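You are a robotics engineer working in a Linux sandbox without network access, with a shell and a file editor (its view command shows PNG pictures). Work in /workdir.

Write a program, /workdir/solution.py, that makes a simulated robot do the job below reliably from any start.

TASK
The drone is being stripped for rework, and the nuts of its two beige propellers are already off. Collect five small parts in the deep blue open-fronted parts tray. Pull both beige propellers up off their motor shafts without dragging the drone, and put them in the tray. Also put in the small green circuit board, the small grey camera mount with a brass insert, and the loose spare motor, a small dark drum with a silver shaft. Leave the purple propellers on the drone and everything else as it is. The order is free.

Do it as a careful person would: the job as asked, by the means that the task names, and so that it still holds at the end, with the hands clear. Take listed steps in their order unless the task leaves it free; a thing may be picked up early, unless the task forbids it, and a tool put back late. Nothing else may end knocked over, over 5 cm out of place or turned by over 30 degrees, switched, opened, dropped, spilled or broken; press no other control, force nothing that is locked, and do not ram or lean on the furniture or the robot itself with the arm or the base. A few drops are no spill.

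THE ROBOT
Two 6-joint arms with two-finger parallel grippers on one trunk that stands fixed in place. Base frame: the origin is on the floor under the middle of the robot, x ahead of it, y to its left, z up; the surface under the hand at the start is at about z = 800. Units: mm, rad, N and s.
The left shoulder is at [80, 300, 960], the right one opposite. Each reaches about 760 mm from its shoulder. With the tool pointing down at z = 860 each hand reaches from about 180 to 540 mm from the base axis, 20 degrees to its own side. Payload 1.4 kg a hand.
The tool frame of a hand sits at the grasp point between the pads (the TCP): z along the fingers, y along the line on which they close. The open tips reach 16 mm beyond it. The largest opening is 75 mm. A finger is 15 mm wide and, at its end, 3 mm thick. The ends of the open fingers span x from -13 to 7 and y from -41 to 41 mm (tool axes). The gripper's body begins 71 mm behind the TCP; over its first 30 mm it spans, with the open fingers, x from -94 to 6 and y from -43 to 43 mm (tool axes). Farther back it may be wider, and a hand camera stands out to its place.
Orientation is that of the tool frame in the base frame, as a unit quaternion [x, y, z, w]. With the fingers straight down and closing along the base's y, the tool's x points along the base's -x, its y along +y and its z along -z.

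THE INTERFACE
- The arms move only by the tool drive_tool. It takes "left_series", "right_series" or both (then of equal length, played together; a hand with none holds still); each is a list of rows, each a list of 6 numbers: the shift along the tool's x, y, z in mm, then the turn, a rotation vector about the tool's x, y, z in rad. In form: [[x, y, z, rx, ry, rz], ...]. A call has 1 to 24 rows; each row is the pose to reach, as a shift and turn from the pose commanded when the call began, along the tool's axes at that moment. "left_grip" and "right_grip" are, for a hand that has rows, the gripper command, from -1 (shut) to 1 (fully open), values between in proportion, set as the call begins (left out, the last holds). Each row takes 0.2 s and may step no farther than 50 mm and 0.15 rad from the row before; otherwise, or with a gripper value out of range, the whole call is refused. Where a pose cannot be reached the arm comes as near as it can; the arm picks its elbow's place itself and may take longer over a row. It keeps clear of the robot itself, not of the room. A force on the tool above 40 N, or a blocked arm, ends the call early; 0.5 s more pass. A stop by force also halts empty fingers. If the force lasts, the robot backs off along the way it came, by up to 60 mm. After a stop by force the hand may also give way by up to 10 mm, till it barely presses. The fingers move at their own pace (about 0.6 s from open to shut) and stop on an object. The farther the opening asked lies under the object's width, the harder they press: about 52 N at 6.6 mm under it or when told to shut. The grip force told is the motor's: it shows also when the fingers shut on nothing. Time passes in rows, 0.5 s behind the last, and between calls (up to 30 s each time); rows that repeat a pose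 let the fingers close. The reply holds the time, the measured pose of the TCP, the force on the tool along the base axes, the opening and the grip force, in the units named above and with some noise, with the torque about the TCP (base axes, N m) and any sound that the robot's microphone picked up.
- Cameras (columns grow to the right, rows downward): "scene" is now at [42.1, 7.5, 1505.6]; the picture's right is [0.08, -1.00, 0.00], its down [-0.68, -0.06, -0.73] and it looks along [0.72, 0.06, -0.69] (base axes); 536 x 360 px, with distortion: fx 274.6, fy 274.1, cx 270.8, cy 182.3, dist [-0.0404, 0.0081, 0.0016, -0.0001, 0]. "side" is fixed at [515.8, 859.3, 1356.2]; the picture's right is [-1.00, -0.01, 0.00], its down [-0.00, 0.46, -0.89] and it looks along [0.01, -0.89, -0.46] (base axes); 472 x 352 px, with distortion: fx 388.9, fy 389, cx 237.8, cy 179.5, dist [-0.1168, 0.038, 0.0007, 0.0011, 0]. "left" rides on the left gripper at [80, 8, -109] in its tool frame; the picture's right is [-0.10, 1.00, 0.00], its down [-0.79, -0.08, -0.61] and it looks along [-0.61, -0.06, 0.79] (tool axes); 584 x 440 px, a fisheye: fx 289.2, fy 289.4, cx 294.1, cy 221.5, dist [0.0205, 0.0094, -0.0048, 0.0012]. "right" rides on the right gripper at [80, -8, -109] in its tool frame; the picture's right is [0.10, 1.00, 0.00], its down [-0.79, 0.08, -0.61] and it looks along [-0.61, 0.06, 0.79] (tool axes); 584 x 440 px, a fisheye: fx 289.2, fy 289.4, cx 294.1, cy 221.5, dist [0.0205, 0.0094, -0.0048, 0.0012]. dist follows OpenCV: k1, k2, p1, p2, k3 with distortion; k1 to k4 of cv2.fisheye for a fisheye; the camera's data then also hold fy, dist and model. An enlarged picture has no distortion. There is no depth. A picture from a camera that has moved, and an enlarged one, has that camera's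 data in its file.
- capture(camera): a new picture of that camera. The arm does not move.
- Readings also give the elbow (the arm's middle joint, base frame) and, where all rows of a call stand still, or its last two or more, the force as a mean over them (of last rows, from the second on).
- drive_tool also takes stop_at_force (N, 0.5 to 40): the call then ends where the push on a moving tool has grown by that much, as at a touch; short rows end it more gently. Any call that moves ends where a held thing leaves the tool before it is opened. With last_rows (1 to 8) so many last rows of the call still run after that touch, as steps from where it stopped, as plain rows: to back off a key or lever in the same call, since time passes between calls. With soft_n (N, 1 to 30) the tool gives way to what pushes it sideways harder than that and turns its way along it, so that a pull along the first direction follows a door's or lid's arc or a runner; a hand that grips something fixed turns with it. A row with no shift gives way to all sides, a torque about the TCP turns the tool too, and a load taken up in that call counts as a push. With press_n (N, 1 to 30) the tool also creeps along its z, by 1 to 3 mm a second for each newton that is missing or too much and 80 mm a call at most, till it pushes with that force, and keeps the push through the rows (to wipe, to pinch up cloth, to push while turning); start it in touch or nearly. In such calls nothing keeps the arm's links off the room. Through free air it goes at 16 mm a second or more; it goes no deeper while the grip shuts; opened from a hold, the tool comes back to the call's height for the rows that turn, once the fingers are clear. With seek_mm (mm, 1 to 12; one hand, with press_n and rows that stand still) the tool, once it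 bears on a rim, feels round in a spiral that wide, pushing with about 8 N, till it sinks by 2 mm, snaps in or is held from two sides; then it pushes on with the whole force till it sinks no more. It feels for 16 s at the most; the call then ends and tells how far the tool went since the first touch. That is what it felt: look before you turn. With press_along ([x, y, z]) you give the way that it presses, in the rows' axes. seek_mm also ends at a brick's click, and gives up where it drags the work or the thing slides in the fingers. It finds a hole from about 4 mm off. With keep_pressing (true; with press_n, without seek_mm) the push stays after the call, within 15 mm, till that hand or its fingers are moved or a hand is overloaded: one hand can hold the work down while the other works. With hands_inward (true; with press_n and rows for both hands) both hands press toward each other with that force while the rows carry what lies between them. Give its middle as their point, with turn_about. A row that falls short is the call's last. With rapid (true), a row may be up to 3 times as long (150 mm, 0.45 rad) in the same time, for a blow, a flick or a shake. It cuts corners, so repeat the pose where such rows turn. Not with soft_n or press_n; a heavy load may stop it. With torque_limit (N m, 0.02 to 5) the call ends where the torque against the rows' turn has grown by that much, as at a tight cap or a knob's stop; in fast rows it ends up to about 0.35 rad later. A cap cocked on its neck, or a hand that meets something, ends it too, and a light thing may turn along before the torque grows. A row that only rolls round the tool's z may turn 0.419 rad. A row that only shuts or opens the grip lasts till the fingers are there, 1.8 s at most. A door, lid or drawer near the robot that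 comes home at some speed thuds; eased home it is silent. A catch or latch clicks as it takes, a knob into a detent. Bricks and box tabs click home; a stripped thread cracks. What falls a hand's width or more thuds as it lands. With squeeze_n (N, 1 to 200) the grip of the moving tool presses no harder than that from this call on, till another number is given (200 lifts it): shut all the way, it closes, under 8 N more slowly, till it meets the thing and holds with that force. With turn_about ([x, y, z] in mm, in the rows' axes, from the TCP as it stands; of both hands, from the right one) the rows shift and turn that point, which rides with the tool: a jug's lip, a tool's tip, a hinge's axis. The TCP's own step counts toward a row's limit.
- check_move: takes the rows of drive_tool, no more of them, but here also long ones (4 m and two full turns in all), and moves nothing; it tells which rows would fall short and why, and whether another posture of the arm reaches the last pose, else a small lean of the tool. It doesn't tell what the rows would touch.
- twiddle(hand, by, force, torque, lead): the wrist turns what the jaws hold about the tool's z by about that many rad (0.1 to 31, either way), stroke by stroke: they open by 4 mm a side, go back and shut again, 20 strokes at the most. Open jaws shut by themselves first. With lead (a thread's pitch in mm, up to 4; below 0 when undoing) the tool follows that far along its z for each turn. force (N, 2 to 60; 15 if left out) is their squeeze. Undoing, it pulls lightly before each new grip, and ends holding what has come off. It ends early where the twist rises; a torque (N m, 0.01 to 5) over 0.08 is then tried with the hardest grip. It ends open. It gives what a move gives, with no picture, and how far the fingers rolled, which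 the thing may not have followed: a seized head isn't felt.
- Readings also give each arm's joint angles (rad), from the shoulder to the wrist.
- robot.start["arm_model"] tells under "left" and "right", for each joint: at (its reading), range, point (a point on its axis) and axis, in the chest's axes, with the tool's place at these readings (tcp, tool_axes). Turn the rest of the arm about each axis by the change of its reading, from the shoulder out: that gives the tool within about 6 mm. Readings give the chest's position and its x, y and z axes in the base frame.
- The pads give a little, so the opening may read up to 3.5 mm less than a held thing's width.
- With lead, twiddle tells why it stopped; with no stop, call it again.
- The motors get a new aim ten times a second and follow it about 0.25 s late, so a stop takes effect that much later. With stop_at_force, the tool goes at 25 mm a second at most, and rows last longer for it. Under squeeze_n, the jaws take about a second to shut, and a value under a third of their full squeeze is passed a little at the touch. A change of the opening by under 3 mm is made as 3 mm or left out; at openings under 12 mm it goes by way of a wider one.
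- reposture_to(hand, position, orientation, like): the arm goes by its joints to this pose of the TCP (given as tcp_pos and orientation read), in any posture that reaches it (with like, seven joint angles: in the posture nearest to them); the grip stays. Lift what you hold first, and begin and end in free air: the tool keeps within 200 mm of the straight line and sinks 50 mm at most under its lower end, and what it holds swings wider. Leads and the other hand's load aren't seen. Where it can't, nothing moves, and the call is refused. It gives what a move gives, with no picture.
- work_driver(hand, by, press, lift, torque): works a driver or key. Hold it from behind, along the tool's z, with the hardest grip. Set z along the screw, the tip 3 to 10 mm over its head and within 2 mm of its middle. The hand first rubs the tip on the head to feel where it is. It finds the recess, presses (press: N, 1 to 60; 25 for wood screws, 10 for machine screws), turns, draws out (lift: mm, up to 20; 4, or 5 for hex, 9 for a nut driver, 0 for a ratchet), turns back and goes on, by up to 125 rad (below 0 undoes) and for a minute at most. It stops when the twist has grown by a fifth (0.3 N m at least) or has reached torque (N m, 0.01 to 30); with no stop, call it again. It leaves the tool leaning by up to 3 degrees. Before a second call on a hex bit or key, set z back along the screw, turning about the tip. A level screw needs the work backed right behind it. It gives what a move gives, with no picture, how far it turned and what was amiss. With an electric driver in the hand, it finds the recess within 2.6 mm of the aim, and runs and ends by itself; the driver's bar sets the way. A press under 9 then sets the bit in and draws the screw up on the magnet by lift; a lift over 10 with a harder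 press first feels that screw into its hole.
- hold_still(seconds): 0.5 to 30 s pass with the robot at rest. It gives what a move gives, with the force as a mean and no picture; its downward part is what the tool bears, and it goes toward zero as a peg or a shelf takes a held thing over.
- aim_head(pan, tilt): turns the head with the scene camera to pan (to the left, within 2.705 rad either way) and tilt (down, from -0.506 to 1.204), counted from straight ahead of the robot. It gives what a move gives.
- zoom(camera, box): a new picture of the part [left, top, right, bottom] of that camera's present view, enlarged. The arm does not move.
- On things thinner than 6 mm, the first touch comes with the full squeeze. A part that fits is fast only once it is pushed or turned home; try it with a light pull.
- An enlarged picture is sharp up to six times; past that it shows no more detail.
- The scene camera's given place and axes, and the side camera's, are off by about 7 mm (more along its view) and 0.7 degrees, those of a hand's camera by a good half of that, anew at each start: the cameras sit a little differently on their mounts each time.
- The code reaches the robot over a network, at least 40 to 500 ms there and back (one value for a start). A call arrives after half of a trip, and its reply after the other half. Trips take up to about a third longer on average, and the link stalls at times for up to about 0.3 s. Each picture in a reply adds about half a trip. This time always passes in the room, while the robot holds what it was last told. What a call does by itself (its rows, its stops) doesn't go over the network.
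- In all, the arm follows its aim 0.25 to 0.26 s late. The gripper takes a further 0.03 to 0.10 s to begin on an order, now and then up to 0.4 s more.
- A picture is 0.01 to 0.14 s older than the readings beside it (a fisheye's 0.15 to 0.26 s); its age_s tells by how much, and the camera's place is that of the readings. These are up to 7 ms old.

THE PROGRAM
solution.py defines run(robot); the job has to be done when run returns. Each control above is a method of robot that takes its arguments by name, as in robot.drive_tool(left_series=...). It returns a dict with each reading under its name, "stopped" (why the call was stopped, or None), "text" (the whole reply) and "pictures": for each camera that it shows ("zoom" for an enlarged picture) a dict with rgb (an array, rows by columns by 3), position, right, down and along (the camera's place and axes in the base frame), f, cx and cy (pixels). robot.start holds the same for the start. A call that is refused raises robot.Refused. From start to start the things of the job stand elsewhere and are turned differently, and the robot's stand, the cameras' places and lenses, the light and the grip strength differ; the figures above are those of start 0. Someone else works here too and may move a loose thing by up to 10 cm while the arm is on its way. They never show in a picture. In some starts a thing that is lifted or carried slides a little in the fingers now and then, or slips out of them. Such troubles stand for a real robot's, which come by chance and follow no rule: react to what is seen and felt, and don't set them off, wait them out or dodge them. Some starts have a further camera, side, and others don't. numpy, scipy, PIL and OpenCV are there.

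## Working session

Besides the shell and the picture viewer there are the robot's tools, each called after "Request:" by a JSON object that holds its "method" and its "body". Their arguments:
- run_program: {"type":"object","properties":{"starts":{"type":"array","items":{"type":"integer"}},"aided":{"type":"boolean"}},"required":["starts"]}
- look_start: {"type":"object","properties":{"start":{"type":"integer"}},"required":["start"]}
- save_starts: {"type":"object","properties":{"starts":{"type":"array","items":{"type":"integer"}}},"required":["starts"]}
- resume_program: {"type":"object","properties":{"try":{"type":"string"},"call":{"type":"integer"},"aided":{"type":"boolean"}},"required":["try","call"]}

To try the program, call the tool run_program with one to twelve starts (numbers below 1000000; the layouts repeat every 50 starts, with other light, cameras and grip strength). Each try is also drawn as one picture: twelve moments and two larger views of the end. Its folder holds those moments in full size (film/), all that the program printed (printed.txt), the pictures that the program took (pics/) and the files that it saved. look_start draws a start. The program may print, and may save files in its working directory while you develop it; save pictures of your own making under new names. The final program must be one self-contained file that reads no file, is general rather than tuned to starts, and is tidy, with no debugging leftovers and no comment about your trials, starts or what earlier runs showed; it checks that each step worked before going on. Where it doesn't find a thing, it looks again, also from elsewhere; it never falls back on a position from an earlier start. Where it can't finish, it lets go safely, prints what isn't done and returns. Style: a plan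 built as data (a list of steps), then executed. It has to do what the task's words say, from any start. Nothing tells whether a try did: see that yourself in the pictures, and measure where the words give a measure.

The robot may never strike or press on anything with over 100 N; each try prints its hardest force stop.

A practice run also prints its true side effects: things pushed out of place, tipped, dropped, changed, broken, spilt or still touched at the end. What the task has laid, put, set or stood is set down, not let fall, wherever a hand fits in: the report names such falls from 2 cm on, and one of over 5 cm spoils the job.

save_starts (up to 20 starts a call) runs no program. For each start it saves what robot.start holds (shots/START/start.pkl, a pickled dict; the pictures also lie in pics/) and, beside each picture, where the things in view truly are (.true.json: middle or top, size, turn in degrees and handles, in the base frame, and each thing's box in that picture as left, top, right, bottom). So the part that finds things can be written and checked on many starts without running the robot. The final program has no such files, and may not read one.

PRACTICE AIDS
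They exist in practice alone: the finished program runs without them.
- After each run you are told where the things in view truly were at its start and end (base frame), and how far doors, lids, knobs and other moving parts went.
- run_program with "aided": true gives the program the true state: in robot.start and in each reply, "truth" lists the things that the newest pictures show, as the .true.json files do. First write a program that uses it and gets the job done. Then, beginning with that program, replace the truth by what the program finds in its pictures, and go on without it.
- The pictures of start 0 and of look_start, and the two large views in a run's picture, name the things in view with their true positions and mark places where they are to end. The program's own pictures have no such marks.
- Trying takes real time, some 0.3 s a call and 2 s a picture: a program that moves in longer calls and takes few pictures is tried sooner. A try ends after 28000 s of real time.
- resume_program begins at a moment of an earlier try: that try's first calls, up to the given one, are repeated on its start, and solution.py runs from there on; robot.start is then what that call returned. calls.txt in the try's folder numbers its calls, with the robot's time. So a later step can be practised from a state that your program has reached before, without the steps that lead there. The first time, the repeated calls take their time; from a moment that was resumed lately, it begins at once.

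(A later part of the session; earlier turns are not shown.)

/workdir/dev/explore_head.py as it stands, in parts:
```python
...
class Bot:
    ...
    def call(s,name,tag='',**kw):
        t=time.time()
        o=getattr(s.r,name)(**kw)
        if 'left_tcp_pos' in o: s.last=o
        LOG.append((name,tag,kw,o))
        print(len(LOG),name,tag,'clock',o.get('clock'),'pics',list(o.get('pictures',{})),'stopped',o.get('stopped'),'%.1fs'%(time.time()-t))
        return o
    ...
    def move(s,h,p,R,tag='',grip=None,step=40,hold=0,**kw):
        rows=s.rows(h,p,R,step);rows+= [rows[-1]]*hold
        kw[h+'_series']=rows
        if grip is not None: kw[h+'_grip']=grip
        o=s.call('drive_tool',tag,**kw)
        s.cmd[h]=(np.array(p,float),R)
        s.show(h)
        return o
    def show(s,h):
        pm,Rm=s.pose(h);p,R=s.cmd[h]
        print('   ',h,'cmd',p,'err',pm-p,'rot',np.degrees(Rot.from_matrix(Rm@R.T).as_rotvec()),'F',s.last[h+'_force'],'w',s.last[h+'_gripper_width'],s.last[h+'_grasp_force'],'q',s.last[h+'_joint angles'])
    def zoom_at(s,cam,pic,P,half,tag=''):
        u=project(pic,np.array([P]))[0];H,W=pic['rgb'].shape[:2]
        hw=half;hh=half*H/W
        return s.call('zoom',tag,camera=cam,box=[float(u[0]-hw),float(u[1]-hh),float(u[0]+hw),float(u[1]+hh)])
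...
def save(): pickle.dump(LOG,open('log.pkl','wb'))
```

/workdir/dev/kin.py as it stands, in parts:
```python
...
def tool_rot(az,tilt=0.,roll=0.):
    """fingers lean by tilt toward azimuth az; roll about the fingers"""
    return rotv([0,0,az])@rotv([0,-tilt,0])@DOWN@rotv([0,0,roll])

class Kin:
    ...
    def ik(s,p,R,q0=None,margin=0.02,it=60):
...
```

Request:
{"method": "run_program", "body": {"starts": [0], "aided": true}}

```text
start 0: the program ran to its end; ended at 25 s after 23 calls; force stops 0; side effects: none; picture: runs/003_start0/film.png
truly, at the start (base frame, mm): propeller middle [716.0, 68.0, 842.0], turned -90.0 degrees; parts bin middle [478.0, 302.0, 862.0], turned 167.0 degrees; propeller middle [696.0, -124.0, 842.0], turned -90.0 degrees; spare motor middle [594.0, 6.0, 802.0], turned -168.0 degrees; circuit board middle [473.0, -12.0, 801.0], turned -137.0 degrees; printed camera mount middle [415.0, -11.0, 807.0], turned 52.0 degrees; brass insert middle [415.0, -11.0, 817.0], slid to 0.0 (shut 0.0, open 5.0); front left motor middle [698.0, -111.0, 831.0], turned to 0.0 degrees (shut 0.0, open 360.0); circuit board middle [650.0, 390.0, 806.0], turned -82.0 degrees; spare motor's bell middle [594.0, 6.0, 811.0], turned to -0.0 degrees (shut 0.0, open 360.0); battery pack middle [660.0, 550.0, 824.0], turned -90.0 degrees; solder reel middle [745.0, 270.0, 843.0], turned to -0.0 degrees (shut 0.0, open 360.0); solder dispenser middle [736.0, 270.0, 829.0], turned -90.0 degrees
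truly, at the end (base frame, mm): propeller middle [716.0, 68.0, 842.0], turned -90.0 degrees; parts bin middle [478.0, 302.0, 862.0], turned 167.0 degrees; propeller middle [696.0, -124.0, 842.0], turned -90.0 degrees; spare motor middle [594.0, 6.0, 802.0], turned -168.0 degrees; circuit board middle [473.0, -12.0, 801.0], turned -137.0 degrees; printed camera mount middle [415.0, -11.0, 807.0], turned 52.0 degrees; front left motor middle [698.0, -111.0, 831.0], turned to 0.0 degrees (shut 0.0, open 360.0); front right motor middle [703.0, 70.0, 831.0], turned to 0.0 degrees (shut 0.0, open 360.0); spare motor's bell middle [594.0, 6.0, 811.0], turned to -0.0 degrees (shut 0.0, open 360.0); racing drone middle [768.0, -22.0, 853.0], turned 117.0 degrees; front battery strap middle [791.0, -23.0, 865.0], turned to -0.0 degrees (shut -12.0, open 35.0); propeller middle [827.0, -105.0, 842.0], turned -90.0 degrees; rear left motor middle [834.0, -114.0, 831.0], turned to 0.0 degrees (shut 0.0, open 360.0); silicone work mat middle [798.0, -25.0, 808.0], turned -90.0 degrees; propeller nut middle [839.0, 67.0, 849.0], turned -90.0 degrees; propeller middle [847.0, 74.0, 842.0], turned -90.0 degrees
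truly, parts that move: brass insert slides from 0 (shut) to 5 (open) mm: 0 at the start, 0 to 0 on the way, 0 at the end; front left motor turns from 0 (shut) to 360 (open) degrees: 0 at the start, 0 to 0 on the way, 0 at the end; spare motor's bell turns from 0 (shut) to 360 (open) degrees: -0 at the start, -0 to -0 on the way, -0 at the end; solder reel turns from 0 (shut) to 360 (open) degrees: -0 at the start, -0 to -0 on the way, -0 at the end; front right motor turns from 0 (shut) to 360 (open) degrees: 0 at the start, 0 to 0 on the way, 0 at the end; front battery strap turns from -12 (shut) to 35 (open) degrees: -0 at the start, -0 to -0 on the way, -0 at the end; rear battery strap turns from -12 (shut) to 35 (open) degrees: 0 at the start, 0 to 0 on the way, 0 at the end; rear right motor turns from 0 (shut) to 360 (open) degrees: 0 at the start, 0 to 0 on the way, 0 at the end
005, 0.447, 0.0, 1.169, 1.532, 1.564, -0.003]
3 aim_head  clock 4.9 pics [] stopped None 2.1s
4 capture  clock None pics ['scene'] stopped None 1.9s
taken
5 zoom drone clock None pics ['zoom'] stopped None 2.2s
5.27 times; it has an f, cx and cy of its own
{'position': array([  34.6,    0.1, 1493.7]), 'right': array([ 0., -1.,  0.]), 'down': array([-0.78, -0.  , -0.62]), 'along': array([ 0.62,  0.  , -0.78]), 'f': 1448.1, 'cx': 235.8, 'cy': 399.7, 'age_s': 0.124, 'rgb': (357, 536, 3)}
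6 zoom parts clock None pics ['zoom'] stopped None 1.6s
7 drive_tool look clock 9.4 pics [] stopped None 4.1s
    left cmd [ 511.27  136.42 1000.  ] err [-0.97  0.08  2.9 ] rot [-0.4  -0.38  0.57] F [-6.3, 3.1, -3.7] w 75.1 0.2 q [0.347, 0.756, 0.0, 0.684, 1.344, 1.569, 0.009]
8 capture  clock None pics ['left'] stopped None 2.7s
9 drive_tool look clock 11.9 pics [] stopped None 3.8s
    left cmd [586.48 109.15 920.  ] err [ 1.22 -0.05  0.1 ] rot [-0.08 -0.1   0.21] F [4.1, -1.7, 0.6] w 75.1 0.1 q [0.347, 0.628, 0.0, 1.391, 0.335, 1.573, 0.003]
10 capture  clock None pics ['left'] stopped None 3.0s
11 drive_tool look clock 14.0 pics [] stopped None 2.9s
    left cmd [642.88  88.7  890.  ] err [-2.48  2.2   2.4 ] rot [0.13 0.34 0.09] F [-4.8, 2.1, 0.5] w 75.1 0.0 q [0.346, 0.785, 0.0, 1.344, 0.058, 1.571, -0.002]
12 capture  clock None pics ['left'] stopped None 2.6s
13 zoom propA clock None pics ['zoom'] stopped None 3.0s
14 drive_tool look clock 17.5 pics [] stopped None 3.7s
    right cmd [ 520.35 -164.05 1000.  ] err [ -3.55   0.25 -22.1 ] rot [ 0.54  0.07 -0.36] F [-6.9, -2.1, -1.3] w 75.1 0.0 q [0.286, 0.696, 0.0, 0.888, 1.204, 1.564, 0.009]
15 capture  clock None pics ['right'] stopped None 3.2s
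16 drive_tool look clock 20.1 pics [] stopped None 3.6s
    right cmd [ 597.07 -141.4   920.  ] err [  2.23   1.1  -18.3 ] rot [ 0.48 -0.7  -0.24] F [2.9, 1.0, 0.8] w 75.1 0.0 q [0.288, 0.644, 0.0, 1.449, 0.25, 1.571, 0.007]
17 capture  clock None pics ['right'] stopped None 2.5s
18 drive_tool look clock 22.2 pics [] stopped None 2.7s
    right cmd [ 645.02 -127.24  890.  ] err [ -3.02  -0.26 -22.1 ] rot [ 0.07  0.45 -0.15] F [-5.6, -0.9, 0.0] w 75.1 0.1 q [0.288, 0.826, 0.0, 1.316, 0.134, 1.571, 0.005]
19 capture  clock None pics ['right'] stopped None 2.4s
20 zoom propB clock None pics ['zoom'] stopped None 3.1s
21 capture  clock None pics ['side'] stopped None 1.8s
22 zoom side clock None pics ['zoom'] stopped None 2.1s
23 zoom side clock None pics ['zoom'] stopped None 1.9s
```

```bash
cd /workdir/runs/003_start0; ls . pics film; head -8 printed.txt; cat calls.txt | cut -c1-200 | head -8; python3 -c "
import pickle
L=pickle.load(open('log.pkl','rb'))
print(L[1][3]['text']); print(L[1][3].keys())"
```

```text
.:
calls.txt
film
film.png
log.pkl
pics
printed.txt
solution.py

film:
00_0s.png
01_0s.png
02_5s.png
03_5s.png
04_12s.png
05_12s.png
06_18s.png
07_18s.png
08_23s.png
09_23s.png
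10_25s.png
11_25s.png

pics:
000_left.json
000_left.png
000_right.json
000_right.png
000_scene.json
000_scene.png
000_side.json
000_side.png
004_scene.json
004_scene.png
005_zoom.json
005_zoom.png
006_zoom.json
006_zoom.png
008_left.json
008_left.png
011_left.json
011_left.png
013_left.json
013_left.png
014_zoom.json
014_zoom.png
017_right.json
017_right.png
019_right.json
019_right.png
021_right.json
021_right.png
023_zoom.json
023_zoom.png
024_side.json
024_side.png
025_zoom.json
025_zoom.png
026_zoom.json
026_zoom.png
1 drive_tool up clock 1.6 pics [] stopped None 2.7s
    left cmd [ 306.   300.4 1035.2] err [-0.4  0.9 -1.7] rot [-0.    0.    0.23] F [-0.9, -1.1, -3.0] w 75.1 0.2 q [-0.007, 0.082, 0.0, 1.527, 1.529, 1.566, -0.005]
2 drive_tool up clock 3.4 pics [] stopped None 2.9s
    right cmd [ 397.2 -300.4 1034.8] err [ -1.3  -0.2 -27.8] rot [-0.    0.34 -0.11] F [-6.0, -0.9, -4.6] w 75.1 0.1 q [-0.005, 0.447, 0.0, 1.169, 1.532, 1.564, -0.003]
3 aim_head  clock 4.9 pics [] stopped None 2.1s
4 capture  clock None pics ['scene'] stopped None 1.9s
taken
5 zoom drone clock None pics ['zoom'] stopped None 2.2s
1 1.6 s drive_tool
2 3.4 s drive_tool
3 4.9 s aim_head
4 5.3 s capture
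5 6.1 s zoom
6 6.7 s zoom
7 9.4 s drive_tool
8 9.8 s capture
clock: 3.4
left_tcp_pos: [305.8, 300.9, 1033.5]
left_orientation: [0.0, 1.0, -0.003, 0.001]
left_force: [-2.4, -0.5, -2.6]
left_torque: [0.02, -0.01, 0.0]
left_gripper_width: 75.1
left_grasp_force: 0.1
left_joint angles: [-0.005, 0.082, 0.0, 1.525, 1.529, 1.566, -0.005]
left_elbow: [102.0, 300.1, 1222.9]
right_tcp_pos: [395.9, -300.6, 1007.0]
right_orientation: [0.001, 1.0, 0.003, -0.003]
right_force: [-6.0, -0.9, -4.6]
right_torque: [0.01, -0.01, 0.0]
right_gripper_width: 75.1
right_grasp_force: 0.1
right_joint angles: [-0.005, 0.447, 0.0, 1.169, 1.532, 1.564, -0.003]
right_elbow: [193.8, -300.9, 1198.0]
right hand out of reach, approached as far as the arm can: row 4 (row 4: joint 4 at its end (1 is at the shoulder); short by 25.0 mm and 0.0 rad)
right joints allow a turn about the tool's z of: [2.094, -2.094]
chest position: [0.1, -0.0, 960.0]
chest axes: [[1.0, 0.0, 0.0], [0.0, 1.0, 0.0], [0.0, 0.0, 1.0]]
head pan, tilt: [0.086, 0.757]
dict_keys(['stopped', 'text', 'clock', 'left_tcp_pos', 'left_orientation', 'left_force', 'left_torque', 'left_gripper_width', 'left_grasp_force', 'left_joint angles', 'left_elbow', 'right_tcp_pos', 'right_orientation', 'right_force', 'right_torque', 'right_gripper_width', 'right_grasp_force', 'right_joint angles', 'right_elbow', 'right hand out of reach, approached as far as the arm can', "right joints allow a turn about the tool's z of", 'chest position', 'chest axes', 'head pan, tilt', 'truth', 'pictures'])
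```

```bash
cd /workdir; cat > dev/grid.py <<'E'
import sys,cv2,numpy as np
# grid.py out cols scale files...
out,cols,sc=sys.argv[1],int(sys.argv[2]),float(sys.argv[3])
ims=[cv2.imread(f) for f in sys.argv[4:]]
names=[f.split('/')[-1][:-4] for f in sys.argv[4:]]
H=max(i.shape[0] for i in ims);W=max(i.shape[1] for i in ims)
t=[]
for i,n in zip(ims,names):
    c=np.zeros((H,W,3),np.uint8);c[:i.shape[0],:i.shape[1]]=i
    c=cv2.resize(c,None,fx=sc,fy=sc,interpolation=cv2.INTER_AREA if sc<1 else cv2.INTER_CUBIC)
    cv2.putText(c,n,(3,14),0,0.5,(0,255,255),1);t.append(c)
while len(t)%cols:t.append(np.zeros_like(t[0]))
cv2.imwrite(out,np.vstack([np.hstack(t[r:r+cols]) for r in range(0,len(t),cols)]))
E
P=runs/003_start0/pics; python3 dev/grid.py view/g.png 3 1 $P/005_zoom.png $P/006_zoom.png $P/008_left.png $P/011_left.png $P/013_left.png $P/014_zoom.png $P/021_right.png $P/023_zoom.png $P/025_zoom.png
```

```text
(no output)
```

View /workdir/view/g.png

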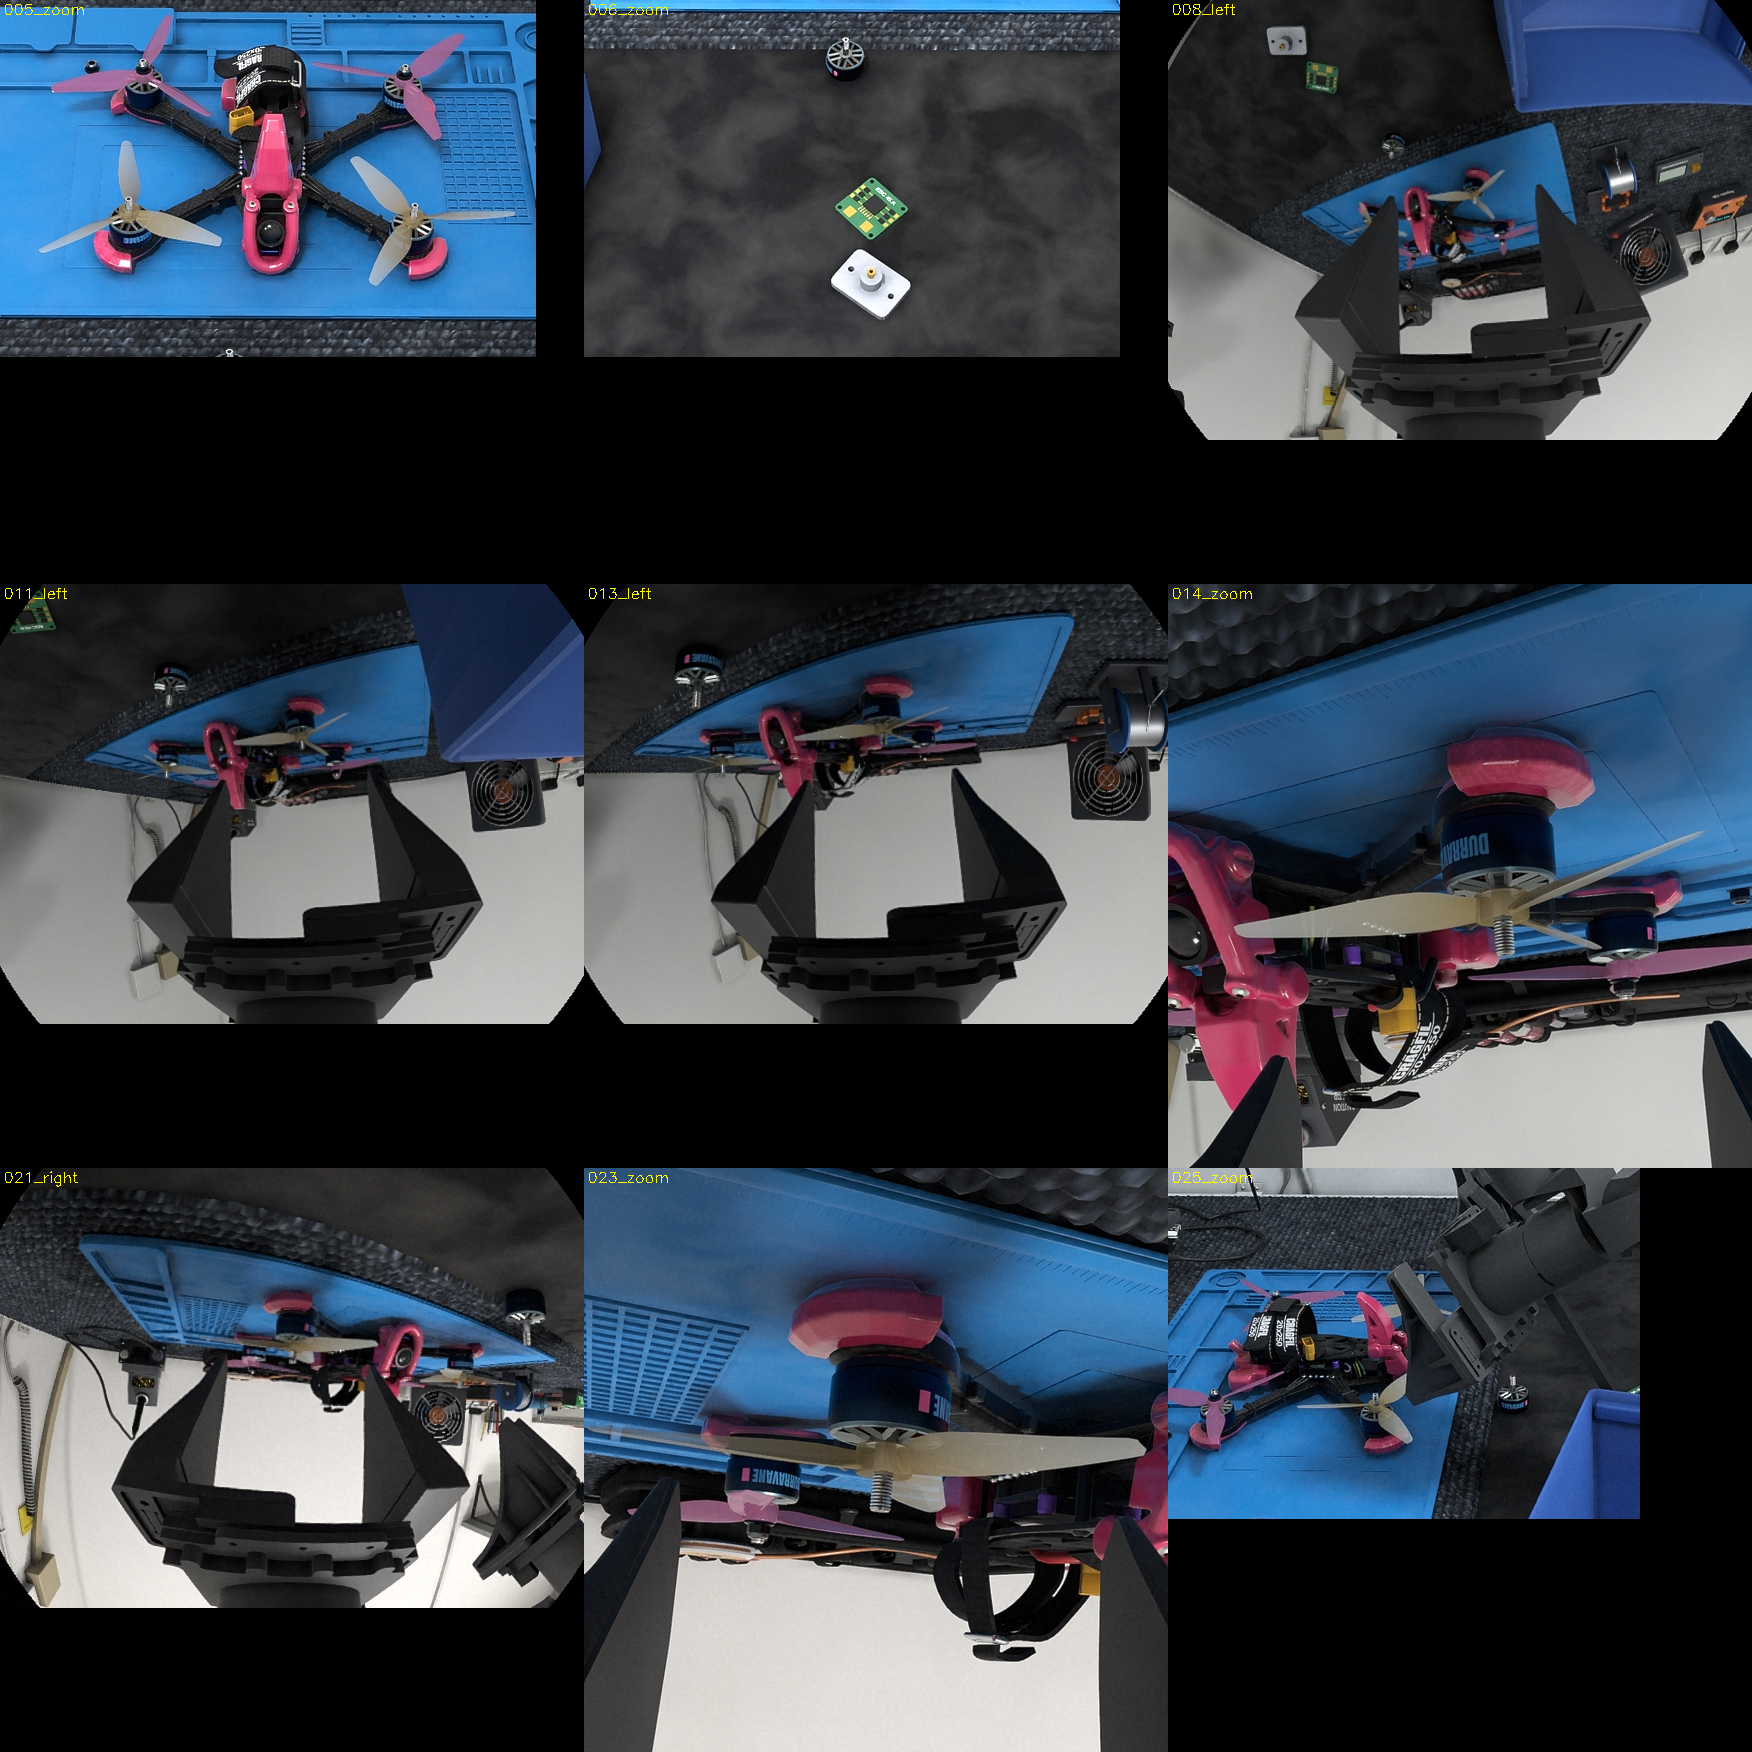

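```bash
cd /workdir; cat > dev/ex2.py <<'E'
def run(robot):
    b=Bot(robot)
    def go(h,p,R,tag=''):
        q,e=b.kin[h].ik(np.array(p,float),R,b.last[h+'_joint angles'])
        if e>1: print('unreach',p,e); return False
        b.move(h,p,R,tag,hold=1); return True
    def pol(h,az,d,z): return [60+d*np.cos(az),(300 if h=='left' else -300)+d*np.sin(az),z]
    try:
        for h in('left','right'):
            p,R=b.cmd[h]; b.move(h,p+[0,0,90],R,'up')
        b.move('left',pol('left',0.9,380,1020),tool_rot(0.9,.3),'park')
        b.move('right',pol('right',-0.3,380,1020),tool_rot(-0.3,.3),'park')
        o=b.call('aim_head',pan=0.0,tilt=0.95)
        o=b.call('capture',camera='scene');sc=o['pictures']['scene']
        for P in ([750,-20,830],[480,-170,800],[480,30,800],[480,280,800]):
            b.zoom_at('scene',sc,P,60,'sc')
        h='left'
        b.move('left',pol('left',0.,400,1040),tool_rot(0.,.3),'park')
        for az,d,z,t,r in((-.6,450,980,10,0),(-.6,450,920,10,0),(-.6,450,860,10,0),(-.6,450,860,0,0),(-.6,450,900,0,45),(-.6,450,900,0,90),(-.6,450,900,0,0),(-.6,450,900,0,-60),(-.6,550,900,30,0),(-.6,620,900,45,0),(-.8,400,900,0,0),(-.6,450,920,10,0)):
            if go(h,pol(h,az,d,z),tool_rot(az,np.radians(t),np.radians(r))): b.call('capture',camera=h)
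        # gripper portraits
        for R in (tool_rot(-np.pi/2,np.pi/2,0),tool_rot(-np.pi/2,np.pi/2,np.pi/2)):
            b.call('reposture_to',hand=h,position=[450,-60,1120],orientation=list(Rot.from_matrix(R).as_quat()))
            b.cmd[h]=(np.array([450.,-60,1120]),R);b.show(h)
            b.zoom_at('scene',sc,[450,60,1120],110,'portrait')
    finally: save()
E
cat dev/kin.py dev/explore_head.py dev/ex2.py > solution.py
```

```text
(no output)
```

Request:
{"method": "run_program", "body": {"starts": [0], "aided": true}}

```text
start 0: the program ran to its end; ended at 55 s after 39 calls; force stops 0; side effects: none; picture: runs/004_start0/film.png
truly, at the start (base frame, mm): propeller middle [716.0, 68.0, 842.0], turned -90.0 degrees; parts bin middle [478.0, 302.0, 862.0], turned 167.0 degrees; propeller middle [696.0, -124.0, 842.0], turned -90.0 degrees; spare motor middle [594.0, 6.0, 802.0], turned -168.0 degrees; circuit board middle [473.0, -12.0, 801.0], turned -137.0 degrees; printed camera mount middle [415.0, -11.0, 807.0], turned 52.0 degrees; brass insert middle [415.0, -11.0, 817.0], slid to 0.0 (shut 0.0, open 5.0); front left motor middle [698.0, -111.0, 831.0], turned to 0.0 degrees (shut 0.0, open 360.0); circuit board middle [650.0, 390.0, 806.0], turned -82.0 degrees; spare motor's bell middle [594.0, 6.0, 811.0], turned to -0.0 degrees (shut 0.0, open 360.0); battery pack middle [660.0, 550.0, 824.0], turned -90.0 degrees; solder reel middle [745.0, 270.0, 843.0], turned to -0.0 degrees (shut 0.0, open 360.0); solder dispenser middle [736.0, 270.0, 829.0], turned -90.0 degrees
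truly, at the end (base frame, mm): propeller middle [716.0, 68.0, 842.0], turned -90.0 degrees; parts bin middle [478.0, 302.0, 862.0], turned 167.0 degrees; propeller middle [696.0, -124.0, 842.0], turned -90.0 degrees; spare motor middle [594.0, 6.0, 802.0], turned -168.0 degrees; circuit board middle [473.0, -12.0, 801.0], turned -137.0 degrees; printed camera mount middle [415.0, -11.0, 807.0], turned 52.0 degrees; spare motor's bell middle [594.0, 6.0, 811.0], turned to -0.0 degrees (shut 0.0, open 360.0); front left motor middle [698.0, -111.0, 831.0], turned to 0.0 degrees (shut 0.0, open 360.0); front right motor middle [703.0, 70.0, 831.0], turned to 0.0 degrees (shut 0.0, open 360.0); front battery strap middle [791.0, -23.0, 865.0], turned to -0.0 degrees (shut -12.0, open 35.0); racing drone middle [768.0, -22.0, 853.0], turned 117.0 degrees; rear battery strap middle [817.0, -17.0, 865.0], turned to 0.0 degrees (shut -12.0, open 35.0)
truly, parts that move: brass insert slides from 0 (shut) to 5 (open) mm: 0 at the start, 0 to 0 on the way, 0 at the end; front left motor turns from 0 (shut) to 360 (open) degrees: 0 at the start, 0 to 0 on the way, 0 at the end; spare motor's bell turns from 0 (shut) to 360 (open) degrees: -0 at the start, -0 to -0 on the way, -0 at the end; solder reel turns from 0 (shut) to 360 (open) degrees: -0 at the start, -0 to -0 on the way, -0 at the end; front right motor turns from 0 (shut) to 360 (open) degrees: 0 at the start, 0 to 0 on the way, 0 at the end; front battery strap turns from -12 (shut) to 35 (open) degrees: -0 at the start, -0 to -0 on the way, -0 at the end; rear battery strap turns from -12 (shut) to 35 (open) degrees: 0 at the start, 0 to 0 on the way, 0 at the end; rear right motor turns from 0 (shut) to 360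 (open) degrees: 0 at the start, 0 to 0 on the way, 0 at the end
3, -0.714]
21 capture  clock None pics ['left'] stopped None 3.1s
22 drive_tool  clock 30.1 pics [] stopped None 4.0s
    left cmd [431.4   45.91 900.  ] err [ 0.3   1.09 -5.8 ] rot [0.6  0.58 0.58] F [6.4, -4.3, 0.4] w 75.1 0.0 q [0.696, 0.771, 0.0, 1.1, 1.286, 1.573, -1.466]
23 capture  clock None pics ['left'] stopped None 2.5s
24 drive_tool  clock 34.7 pics [] stopped None 6.6s
    left cmd [431.4   45.91 900.  ] err [-0.4  -1.21 -0.7 ] rot [-0.18 -0.19 -0.64] F [-2.9, 2.8, -0.4] w 75.1 0.1 q [0.604, 1.019, 0.0, 0.627, 1.492, 1.571, -0.007]
25 capture  clock None pics ['left'] stopped None 3.3s
26 drive_tool  clock 38.2 pics [] stopped None 5.0s
    left cmd [431.4   45.91 900.  ] err [-0.7  -1.31 -5.9 ] rot [ 0.49  0.93 -0.33] F [7.0, -4.3, 0.6] w 75.1 0.2 q [0.524, 0.894, 0.0, 0.883, 1.382, 1.571, 0.965]
27 capture  clock None pics ['left'] stopped None 2.5s
28 drive_tool  clock 41.8 pics [] stopped None 4.6s
    left cmd [513.93 -10.55 900.  ] err [ 0.07  2.05 -7.4 ] rot [0.61 0.64 0.54] F [7.7, -4.7, 0.9] w 75.1 0.1 q [0.599, 0.852, 0.0, 1.0, 0.784, 1.578, 0.005]
29 capture  clock None pics ['left'] stopped None 3.2s
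30 drive_tool  clock 44.2 pics [] stopped None 3.2s
    left cmd [571.71 -50.08 900.  ] err [-0.61  1.98  4.  ] rot [0.05 0.   0.54] F [-9.2, 5.9, -1.0] w 75.1 0.1 q [0.599, 0.908, 0.0, 0.972, 0.476, 1.576, 0.005]
31 capture  clock None pics ['left'] stopped None 2.4s
32 drive_tool  clock 47.3 pics [] stopped None 3.8s
    left cmd [338.68  13.06 900.  ] err [ 1.62  0.44 -5.4 ] rot [ 0.51  0.03 -0.21] F [4.3, -4.3, -0.5] w 75.1 0.0 q [0.799, 0.726, 0.0, 1.175, 1.248, 1.576, -0.003]
33 capture  clock None pics ['left'] stopped None 2.9s
34 drive_tool  clock 49.6 pics [] stopped None 3.0s
    left cmd [431.4   45.91 920.  ] err [-2.5   1.59  2.6 ] rot [ 0.26 -0.29 -0.17] F [-4.9, 2.3, -1.6] w 75.1 0.0 q [0.602, 0.73, 0.0, 1.04, 1.196, 1.576, -0.002]
35 capture  clock None pics ['left'] stopped None 2.2s
36 reposture_to  clock 51.8 pics [] stopped None 2.9s
    left cmd [ 450.  -60. 1120.] err [ 1.7 -1.6 -1.1] rot [0.11 0.34 0.46] F [5.3, -4.2, 1.2] w 75.1 0.0 q [0.464, 0.365, 0.0, 1.618, -0.408, 0.473, 0.002]
37 zoom portrait clock None pics ['zoom'] stopped None 1.8s
38 reposture_to  clock 54.2 pics [] stopped None 3.2s
    left cmd [ 450.  -60. 1120.] err [ 2.3 -0.5 -3.9] rot [ 0.32  0.49 -0.32] F [4.6, -0.7, 1.0] w 75.1 0.1 q [0.506, 0.278, 0.0, 1.922, -0.618, 0.501, -1.571]
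39 zoom portrait clock None pics ['zoom'] stopped None 2.4s
```

```bash
cd /workdir; P=runs/004_start0/pics; ls $P/*.png | tr '\n' ' ' | sed 's#runs/004_start0/pics/##g'; L=($P/0[1-9]*_left.png); Z=($P/*zoom.png); python3 dev/grid.py view/g.png 3 1 ${L[0]} ${L[2]} ${L[5]} ${Z[3]} ${Z[4]} ${Z[5]}
```

```text
000_left.png 000_right.png 000_scene.png 000_side.png 007_scene.png 008_zoom.png 009_zoom.png 010_zoom.png 011_zoom.png 015_left.png 017_left.png 020_left.png 022_left.png 025_left.png 027_left.png 030_left.png 032_left.png 035_left.png 037_left.png 040_left.png 042_left.png 044_zoom.png 047_zoom.png 
```

View /workdir/view/g.png

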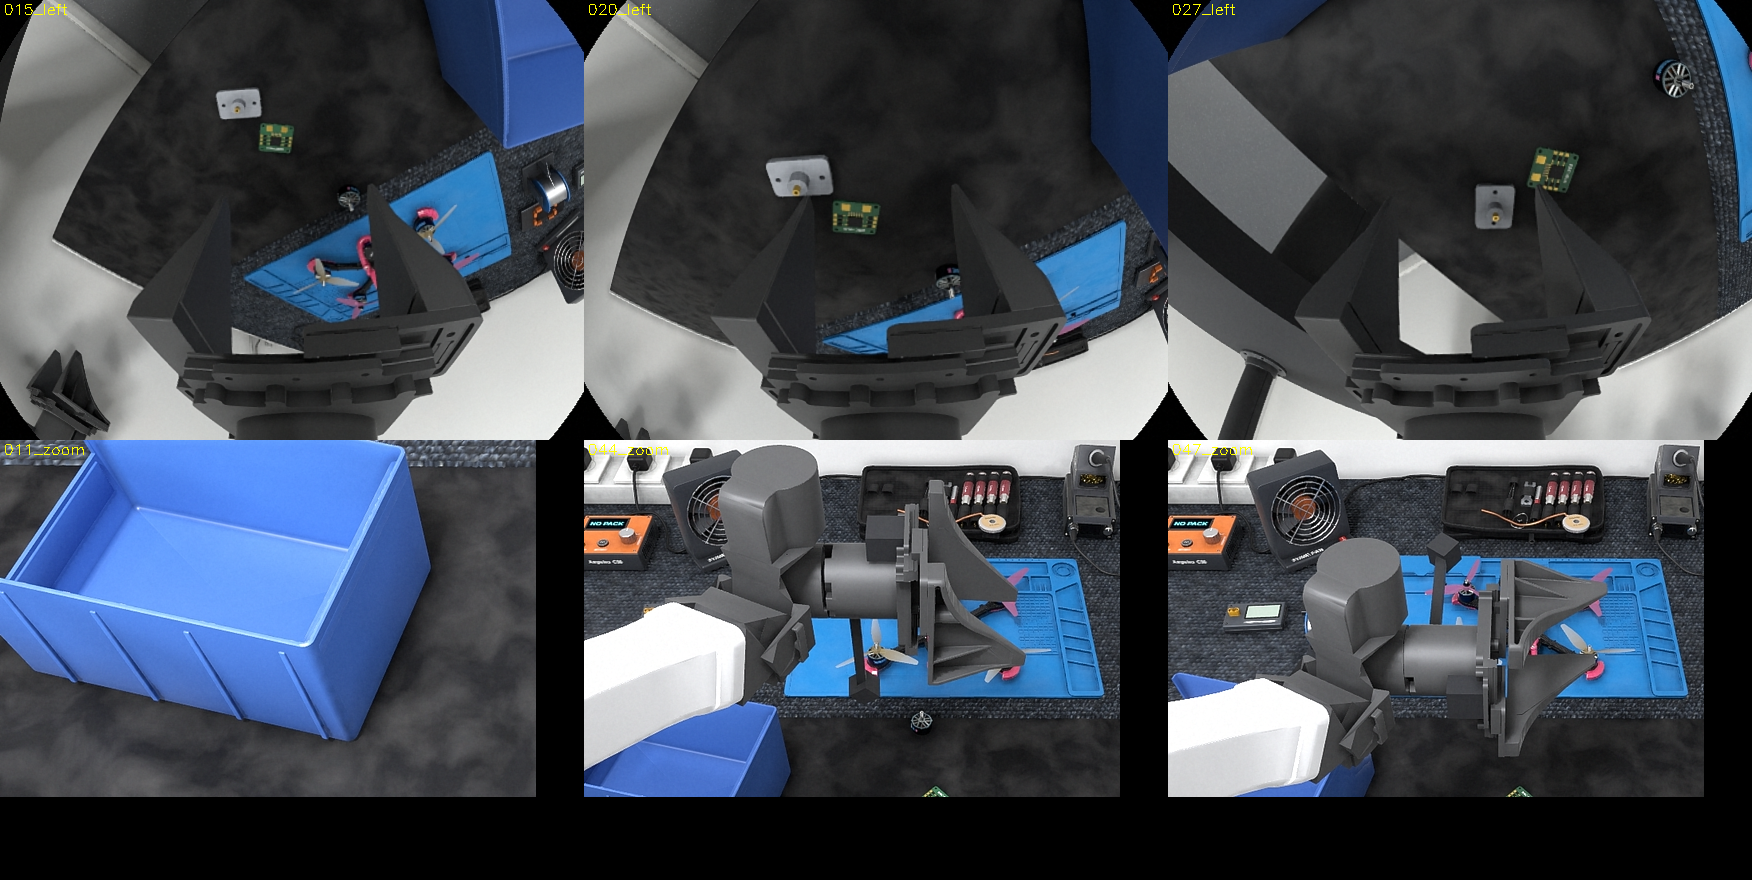

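```bash
cd /workdir; cat > dev/cam.py <<'E'
import numpy as np,cv2
from scipy.spatial.transform import Rotation as Rot
class View:
    def __init__(s,pic):
        s.rgb=np.asarray(pic['rgb']);s.pos=np.array(pic['position'],float)
        u,_,vt=np.linalg.svd(np.array([pic['right'],pic['down'],pic['along']],float).T)
        s.R=u@vt
        s.f=np.array([pic['f'],pic.get('fy',pic['f'])]);s.c=np.array([pic['cx'],pic['cy']])
        s.dist=np.array(pic.get('dist',np.zeros(5)),float);s.fish=pic.get('model')=='fisheye'
        s.h,s.w=s.rgb.shape[:2]
    def pix_local(s,X):
        x,y,z=X[...,0],X[...,1],X[...,2];k=s.dist
        if s.fish:
            r=np.maximum(np.hypot(x,y),1e-9);t=np.arctan2(r,z);t2=np.minimum(t*t,2.5)
            g=t*(1+t2*(k[0]+t2*(k[1]+t2*(k[2]+t2*k[3]))))/r
            a,b=x*g,y*g
        else:
            z=np.maximum(z,1e-3);x=x/z;y=y/z;r2=np.minimum(x*x+y*y,4)
            g=1+r2*(k[0]+r2*(k[1]+r2*k[4]))
            a=x*g+2*k[2]*x*y+k[3]*(r2+2*x*x);b=y*g+k[2]*(r2+2*y*y)+2*k[3]*x*y
        return np.stack([a,b],-1)*s.f+s.c
    def pix(s,P): return s.pix_local((np.asarray(P,float)-s.pos)@s.R)
    def ray_local(s,uv):
        m=(np.asarray(uv,float)-s.c)/s.f;k=s.dist
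        if s.fish:
            r=np.maximum(np.linalg.norm(m,axis=-1,keepdims=True),1e-9);t=r
            for _ in range(6):
                t2=t*t;t=r/(1+t2*(k[0]+t2*(k[1]+t2*(k[2]+t2*k[3]))))
            return np.concatenate([m/r*np.sin(t),np.cos(t)],-1)
        d=np.concatenate([m,np.ones_like(m[...,:1])],-1)
        for _ in range(6): d[...,:2]+=(uv-s.pix_local(d))/s.f
        return d/np.linalg.norm(d,axis=-1,keepdims=True)
    def ray(s,uv): return s.ray_local(uv)@s.R.T
    def hit(s,uv,z):
        d=s.ray(uv);return s.pos+d*((z-s.pos[2])/d[...,2:3])
    def ortho(s,x0,x1,y0,y1,z,res=1.):
        X,Y=np.meshgrid(np.arange(x1,x0,-res),np.arange(y1,y0,-res),indexing='ij')
        uv=s.pix(np.stack([X,Y,np.full_like(X,z)],-1)).astype(np.float32)
        return cv2.remap(s.rgb,uv[...,0],uv[...,1],cv2.INTER_LINEAR)
E
cat > dev/t2.py <<'E'
import pickle,sys
sys.path.insert(0,'dev')
from cam import *
L=pickle.load(open('runs/004_start0/log.pkl','rb'))
Z=[View(o['pictures']['zoom']) for n,t,k,o in L if t=='sc']
H=[View(o['pictures']['left']) for n,t,k,o in L if n=='capture' and k['camera']=='left']
box=(280,880,-250,300)
S=np.zeros_like(Z[0].ortho(*box,800.))
for z in Z:
    o=z.ortho(*box,800.);m=cv2.erode((o.max(-1)>0).astype(np.uint8),np.ones((3,3)))>0;S[m]=o[m]
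ims=[S]+[H[i].ortho(*box,800.) for i in (0,1,2,5,9)]
ims=[(255*(i/255.)**.6).astype(np.uint8) for i in ims]
for i in ims:
    for p in((473,-12),(415,-11),(594,6)): cv2.drawMarker(i,(int(box[3]-p[1]),int(box[1]-p[0])),(255,0,0),0,12)
cv2.imwrite('view/g.png',np.vstack([np.hstack(ims[:3]),np.hstack(ims[3:])])[:,:,::-1])
E
python3 dev/t2.py
```

```text
(no output)
```

View /workdir/view/g.png

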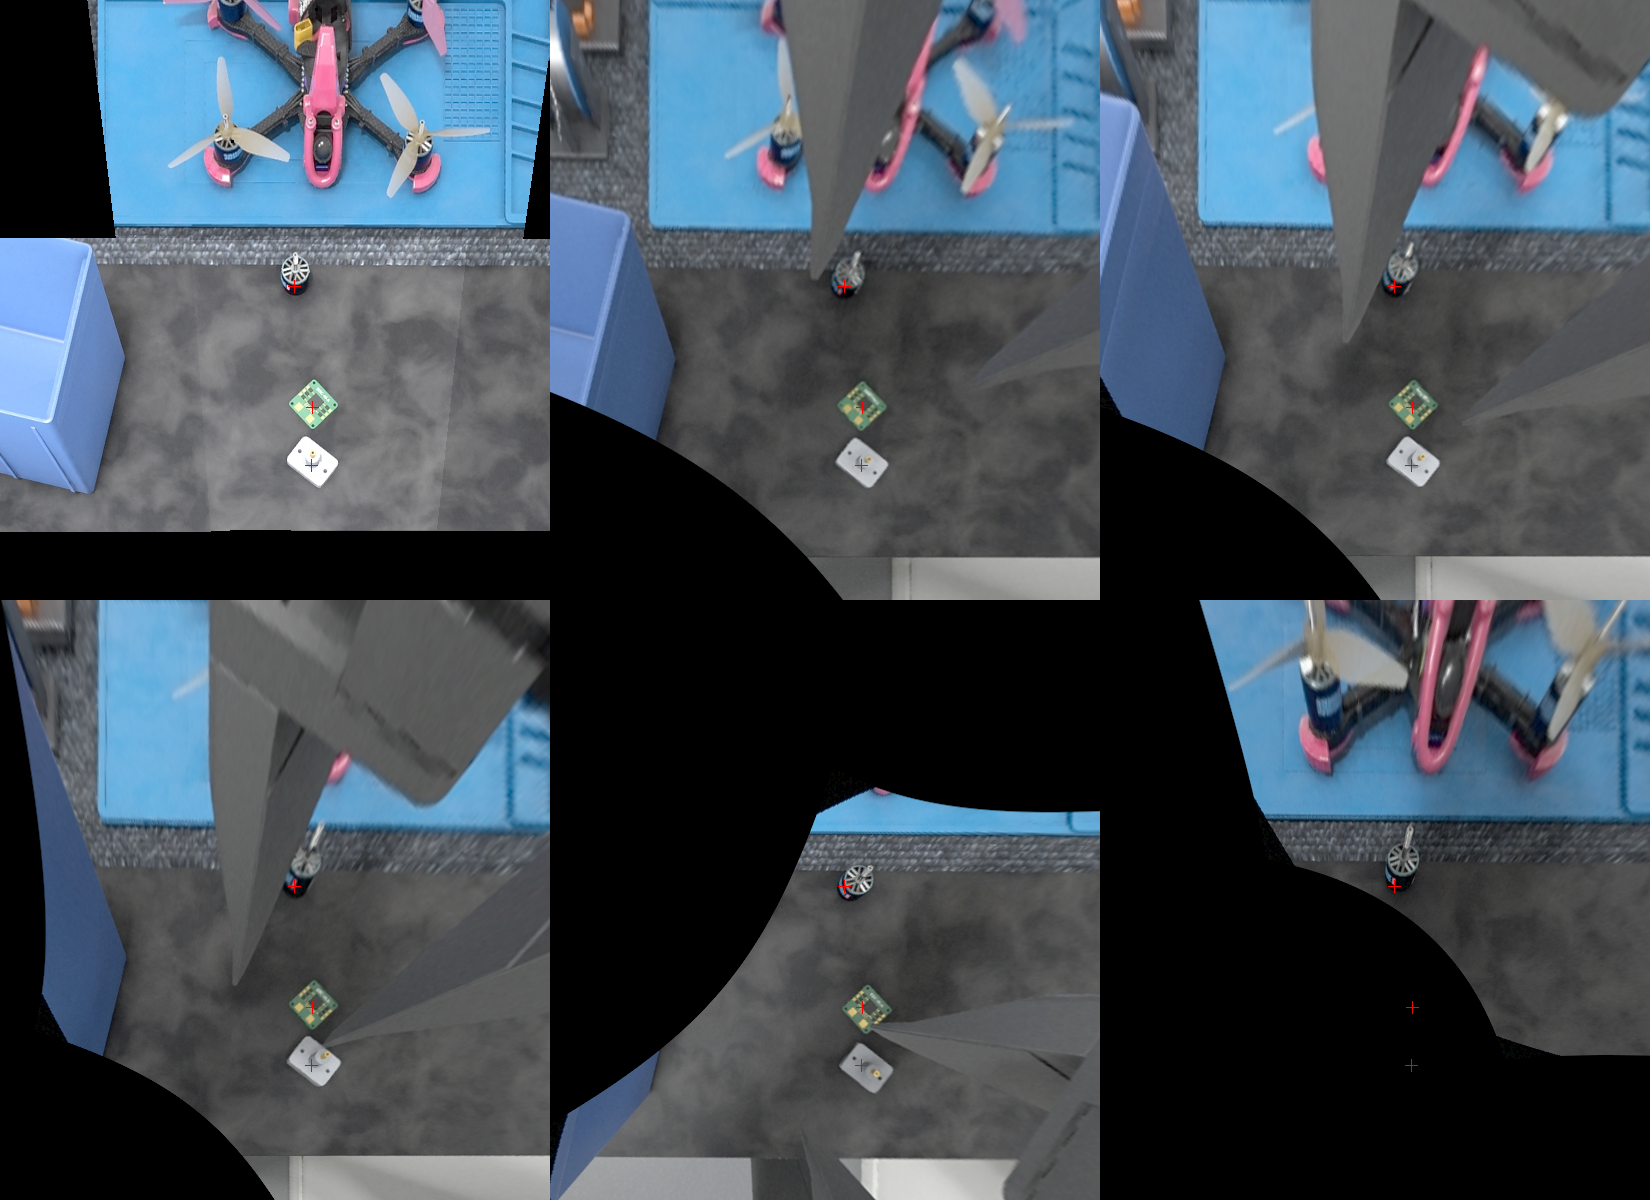

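```bash
cd /workdir; sed -i 's/^LOG=\[\]/LOG=[]\nimport sys\n_f=open("out.txt","w")\n_p=print\ndef print(*a): _p(*a,file=_f,flush=True)/' dev/explore_head.py
cat > dev/ex3.py <<'E'
def run(robot):
    b=Bot(robot)
    def go(h,p,R,tag=''):
        q,e=b.kin[h].ik(np.array(p,float),R,b.last[h+'_joint angles'])
        if e>1: print('unreach',p,e); return False
        b.move(h,p,R,tag,hold=1); return True
    def pol(h,az,d,z): return [60+d*np.cos(az),(300 if h=='left' else -300)+d*np.sin(az),z]
    try:
        for h in('left','right'):
            p,R=b.cmd[h]; b.move(h,p+[0,0,70],R,'up')
        b.move('left',pol('left',0.0,400,1020),tool_rot(0.0,.3),'park')
        b.move('left',pol('left',0.9,380,1020),tool_rot(0.9,.3),'park')
        b.move('right',pol('right',-0.3,380,1020),tool_rot(-0.3,.3),'park')
        o=b.call('aim_head',pan=0.0,tilt=0.95)
        o=b.call('capture',camera='scene');sc=o['pictures']['scene']
        for P in ([720,-80,830],[450,-170,800],[450,70,800],[450,280,850]):
            b.zoom_at('scene',sc,P,75,'sc')
        h='left'
        b.move('left',pol('left',0.,400,1040),tool_rot(0.,.3),'park')
        for az,d,z,t,r in((-.8,480,1000,20,0),(-.8,520,920,20,0),(-.8,520,860,20,0),(-.8,520,900,20,-60),(-.8,520,900,20,0),(-.8,640,880,45,0),(-.8,560,960,35,0),(-.3,430,1000,15,0),(.9,380,1020,17,0)):
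            if go(h,pol(h,az,d,z),tool_rot(az,np.radians(t),np.radians(r))) and az<0: b.call('capture',camera=h)
        h='right'
        for az,d,z,t,r in((.4,420,1000,15,0),(.4,420,920,0,0),(.4,420,860,0,0),(.4,420,900,0,60),(.4,420,900,0,0),(.3,500,900,40,0)):
            if go(h,pol(h,az,d,z),tool_rot(az,np.radians(t),np.radians(r))): b.call('capture',camera=h)
    finally: save()
E
cat dev/kin.py dev/explore_head.py dev/ex3.py > solution.py
```

```text
(no output)
```

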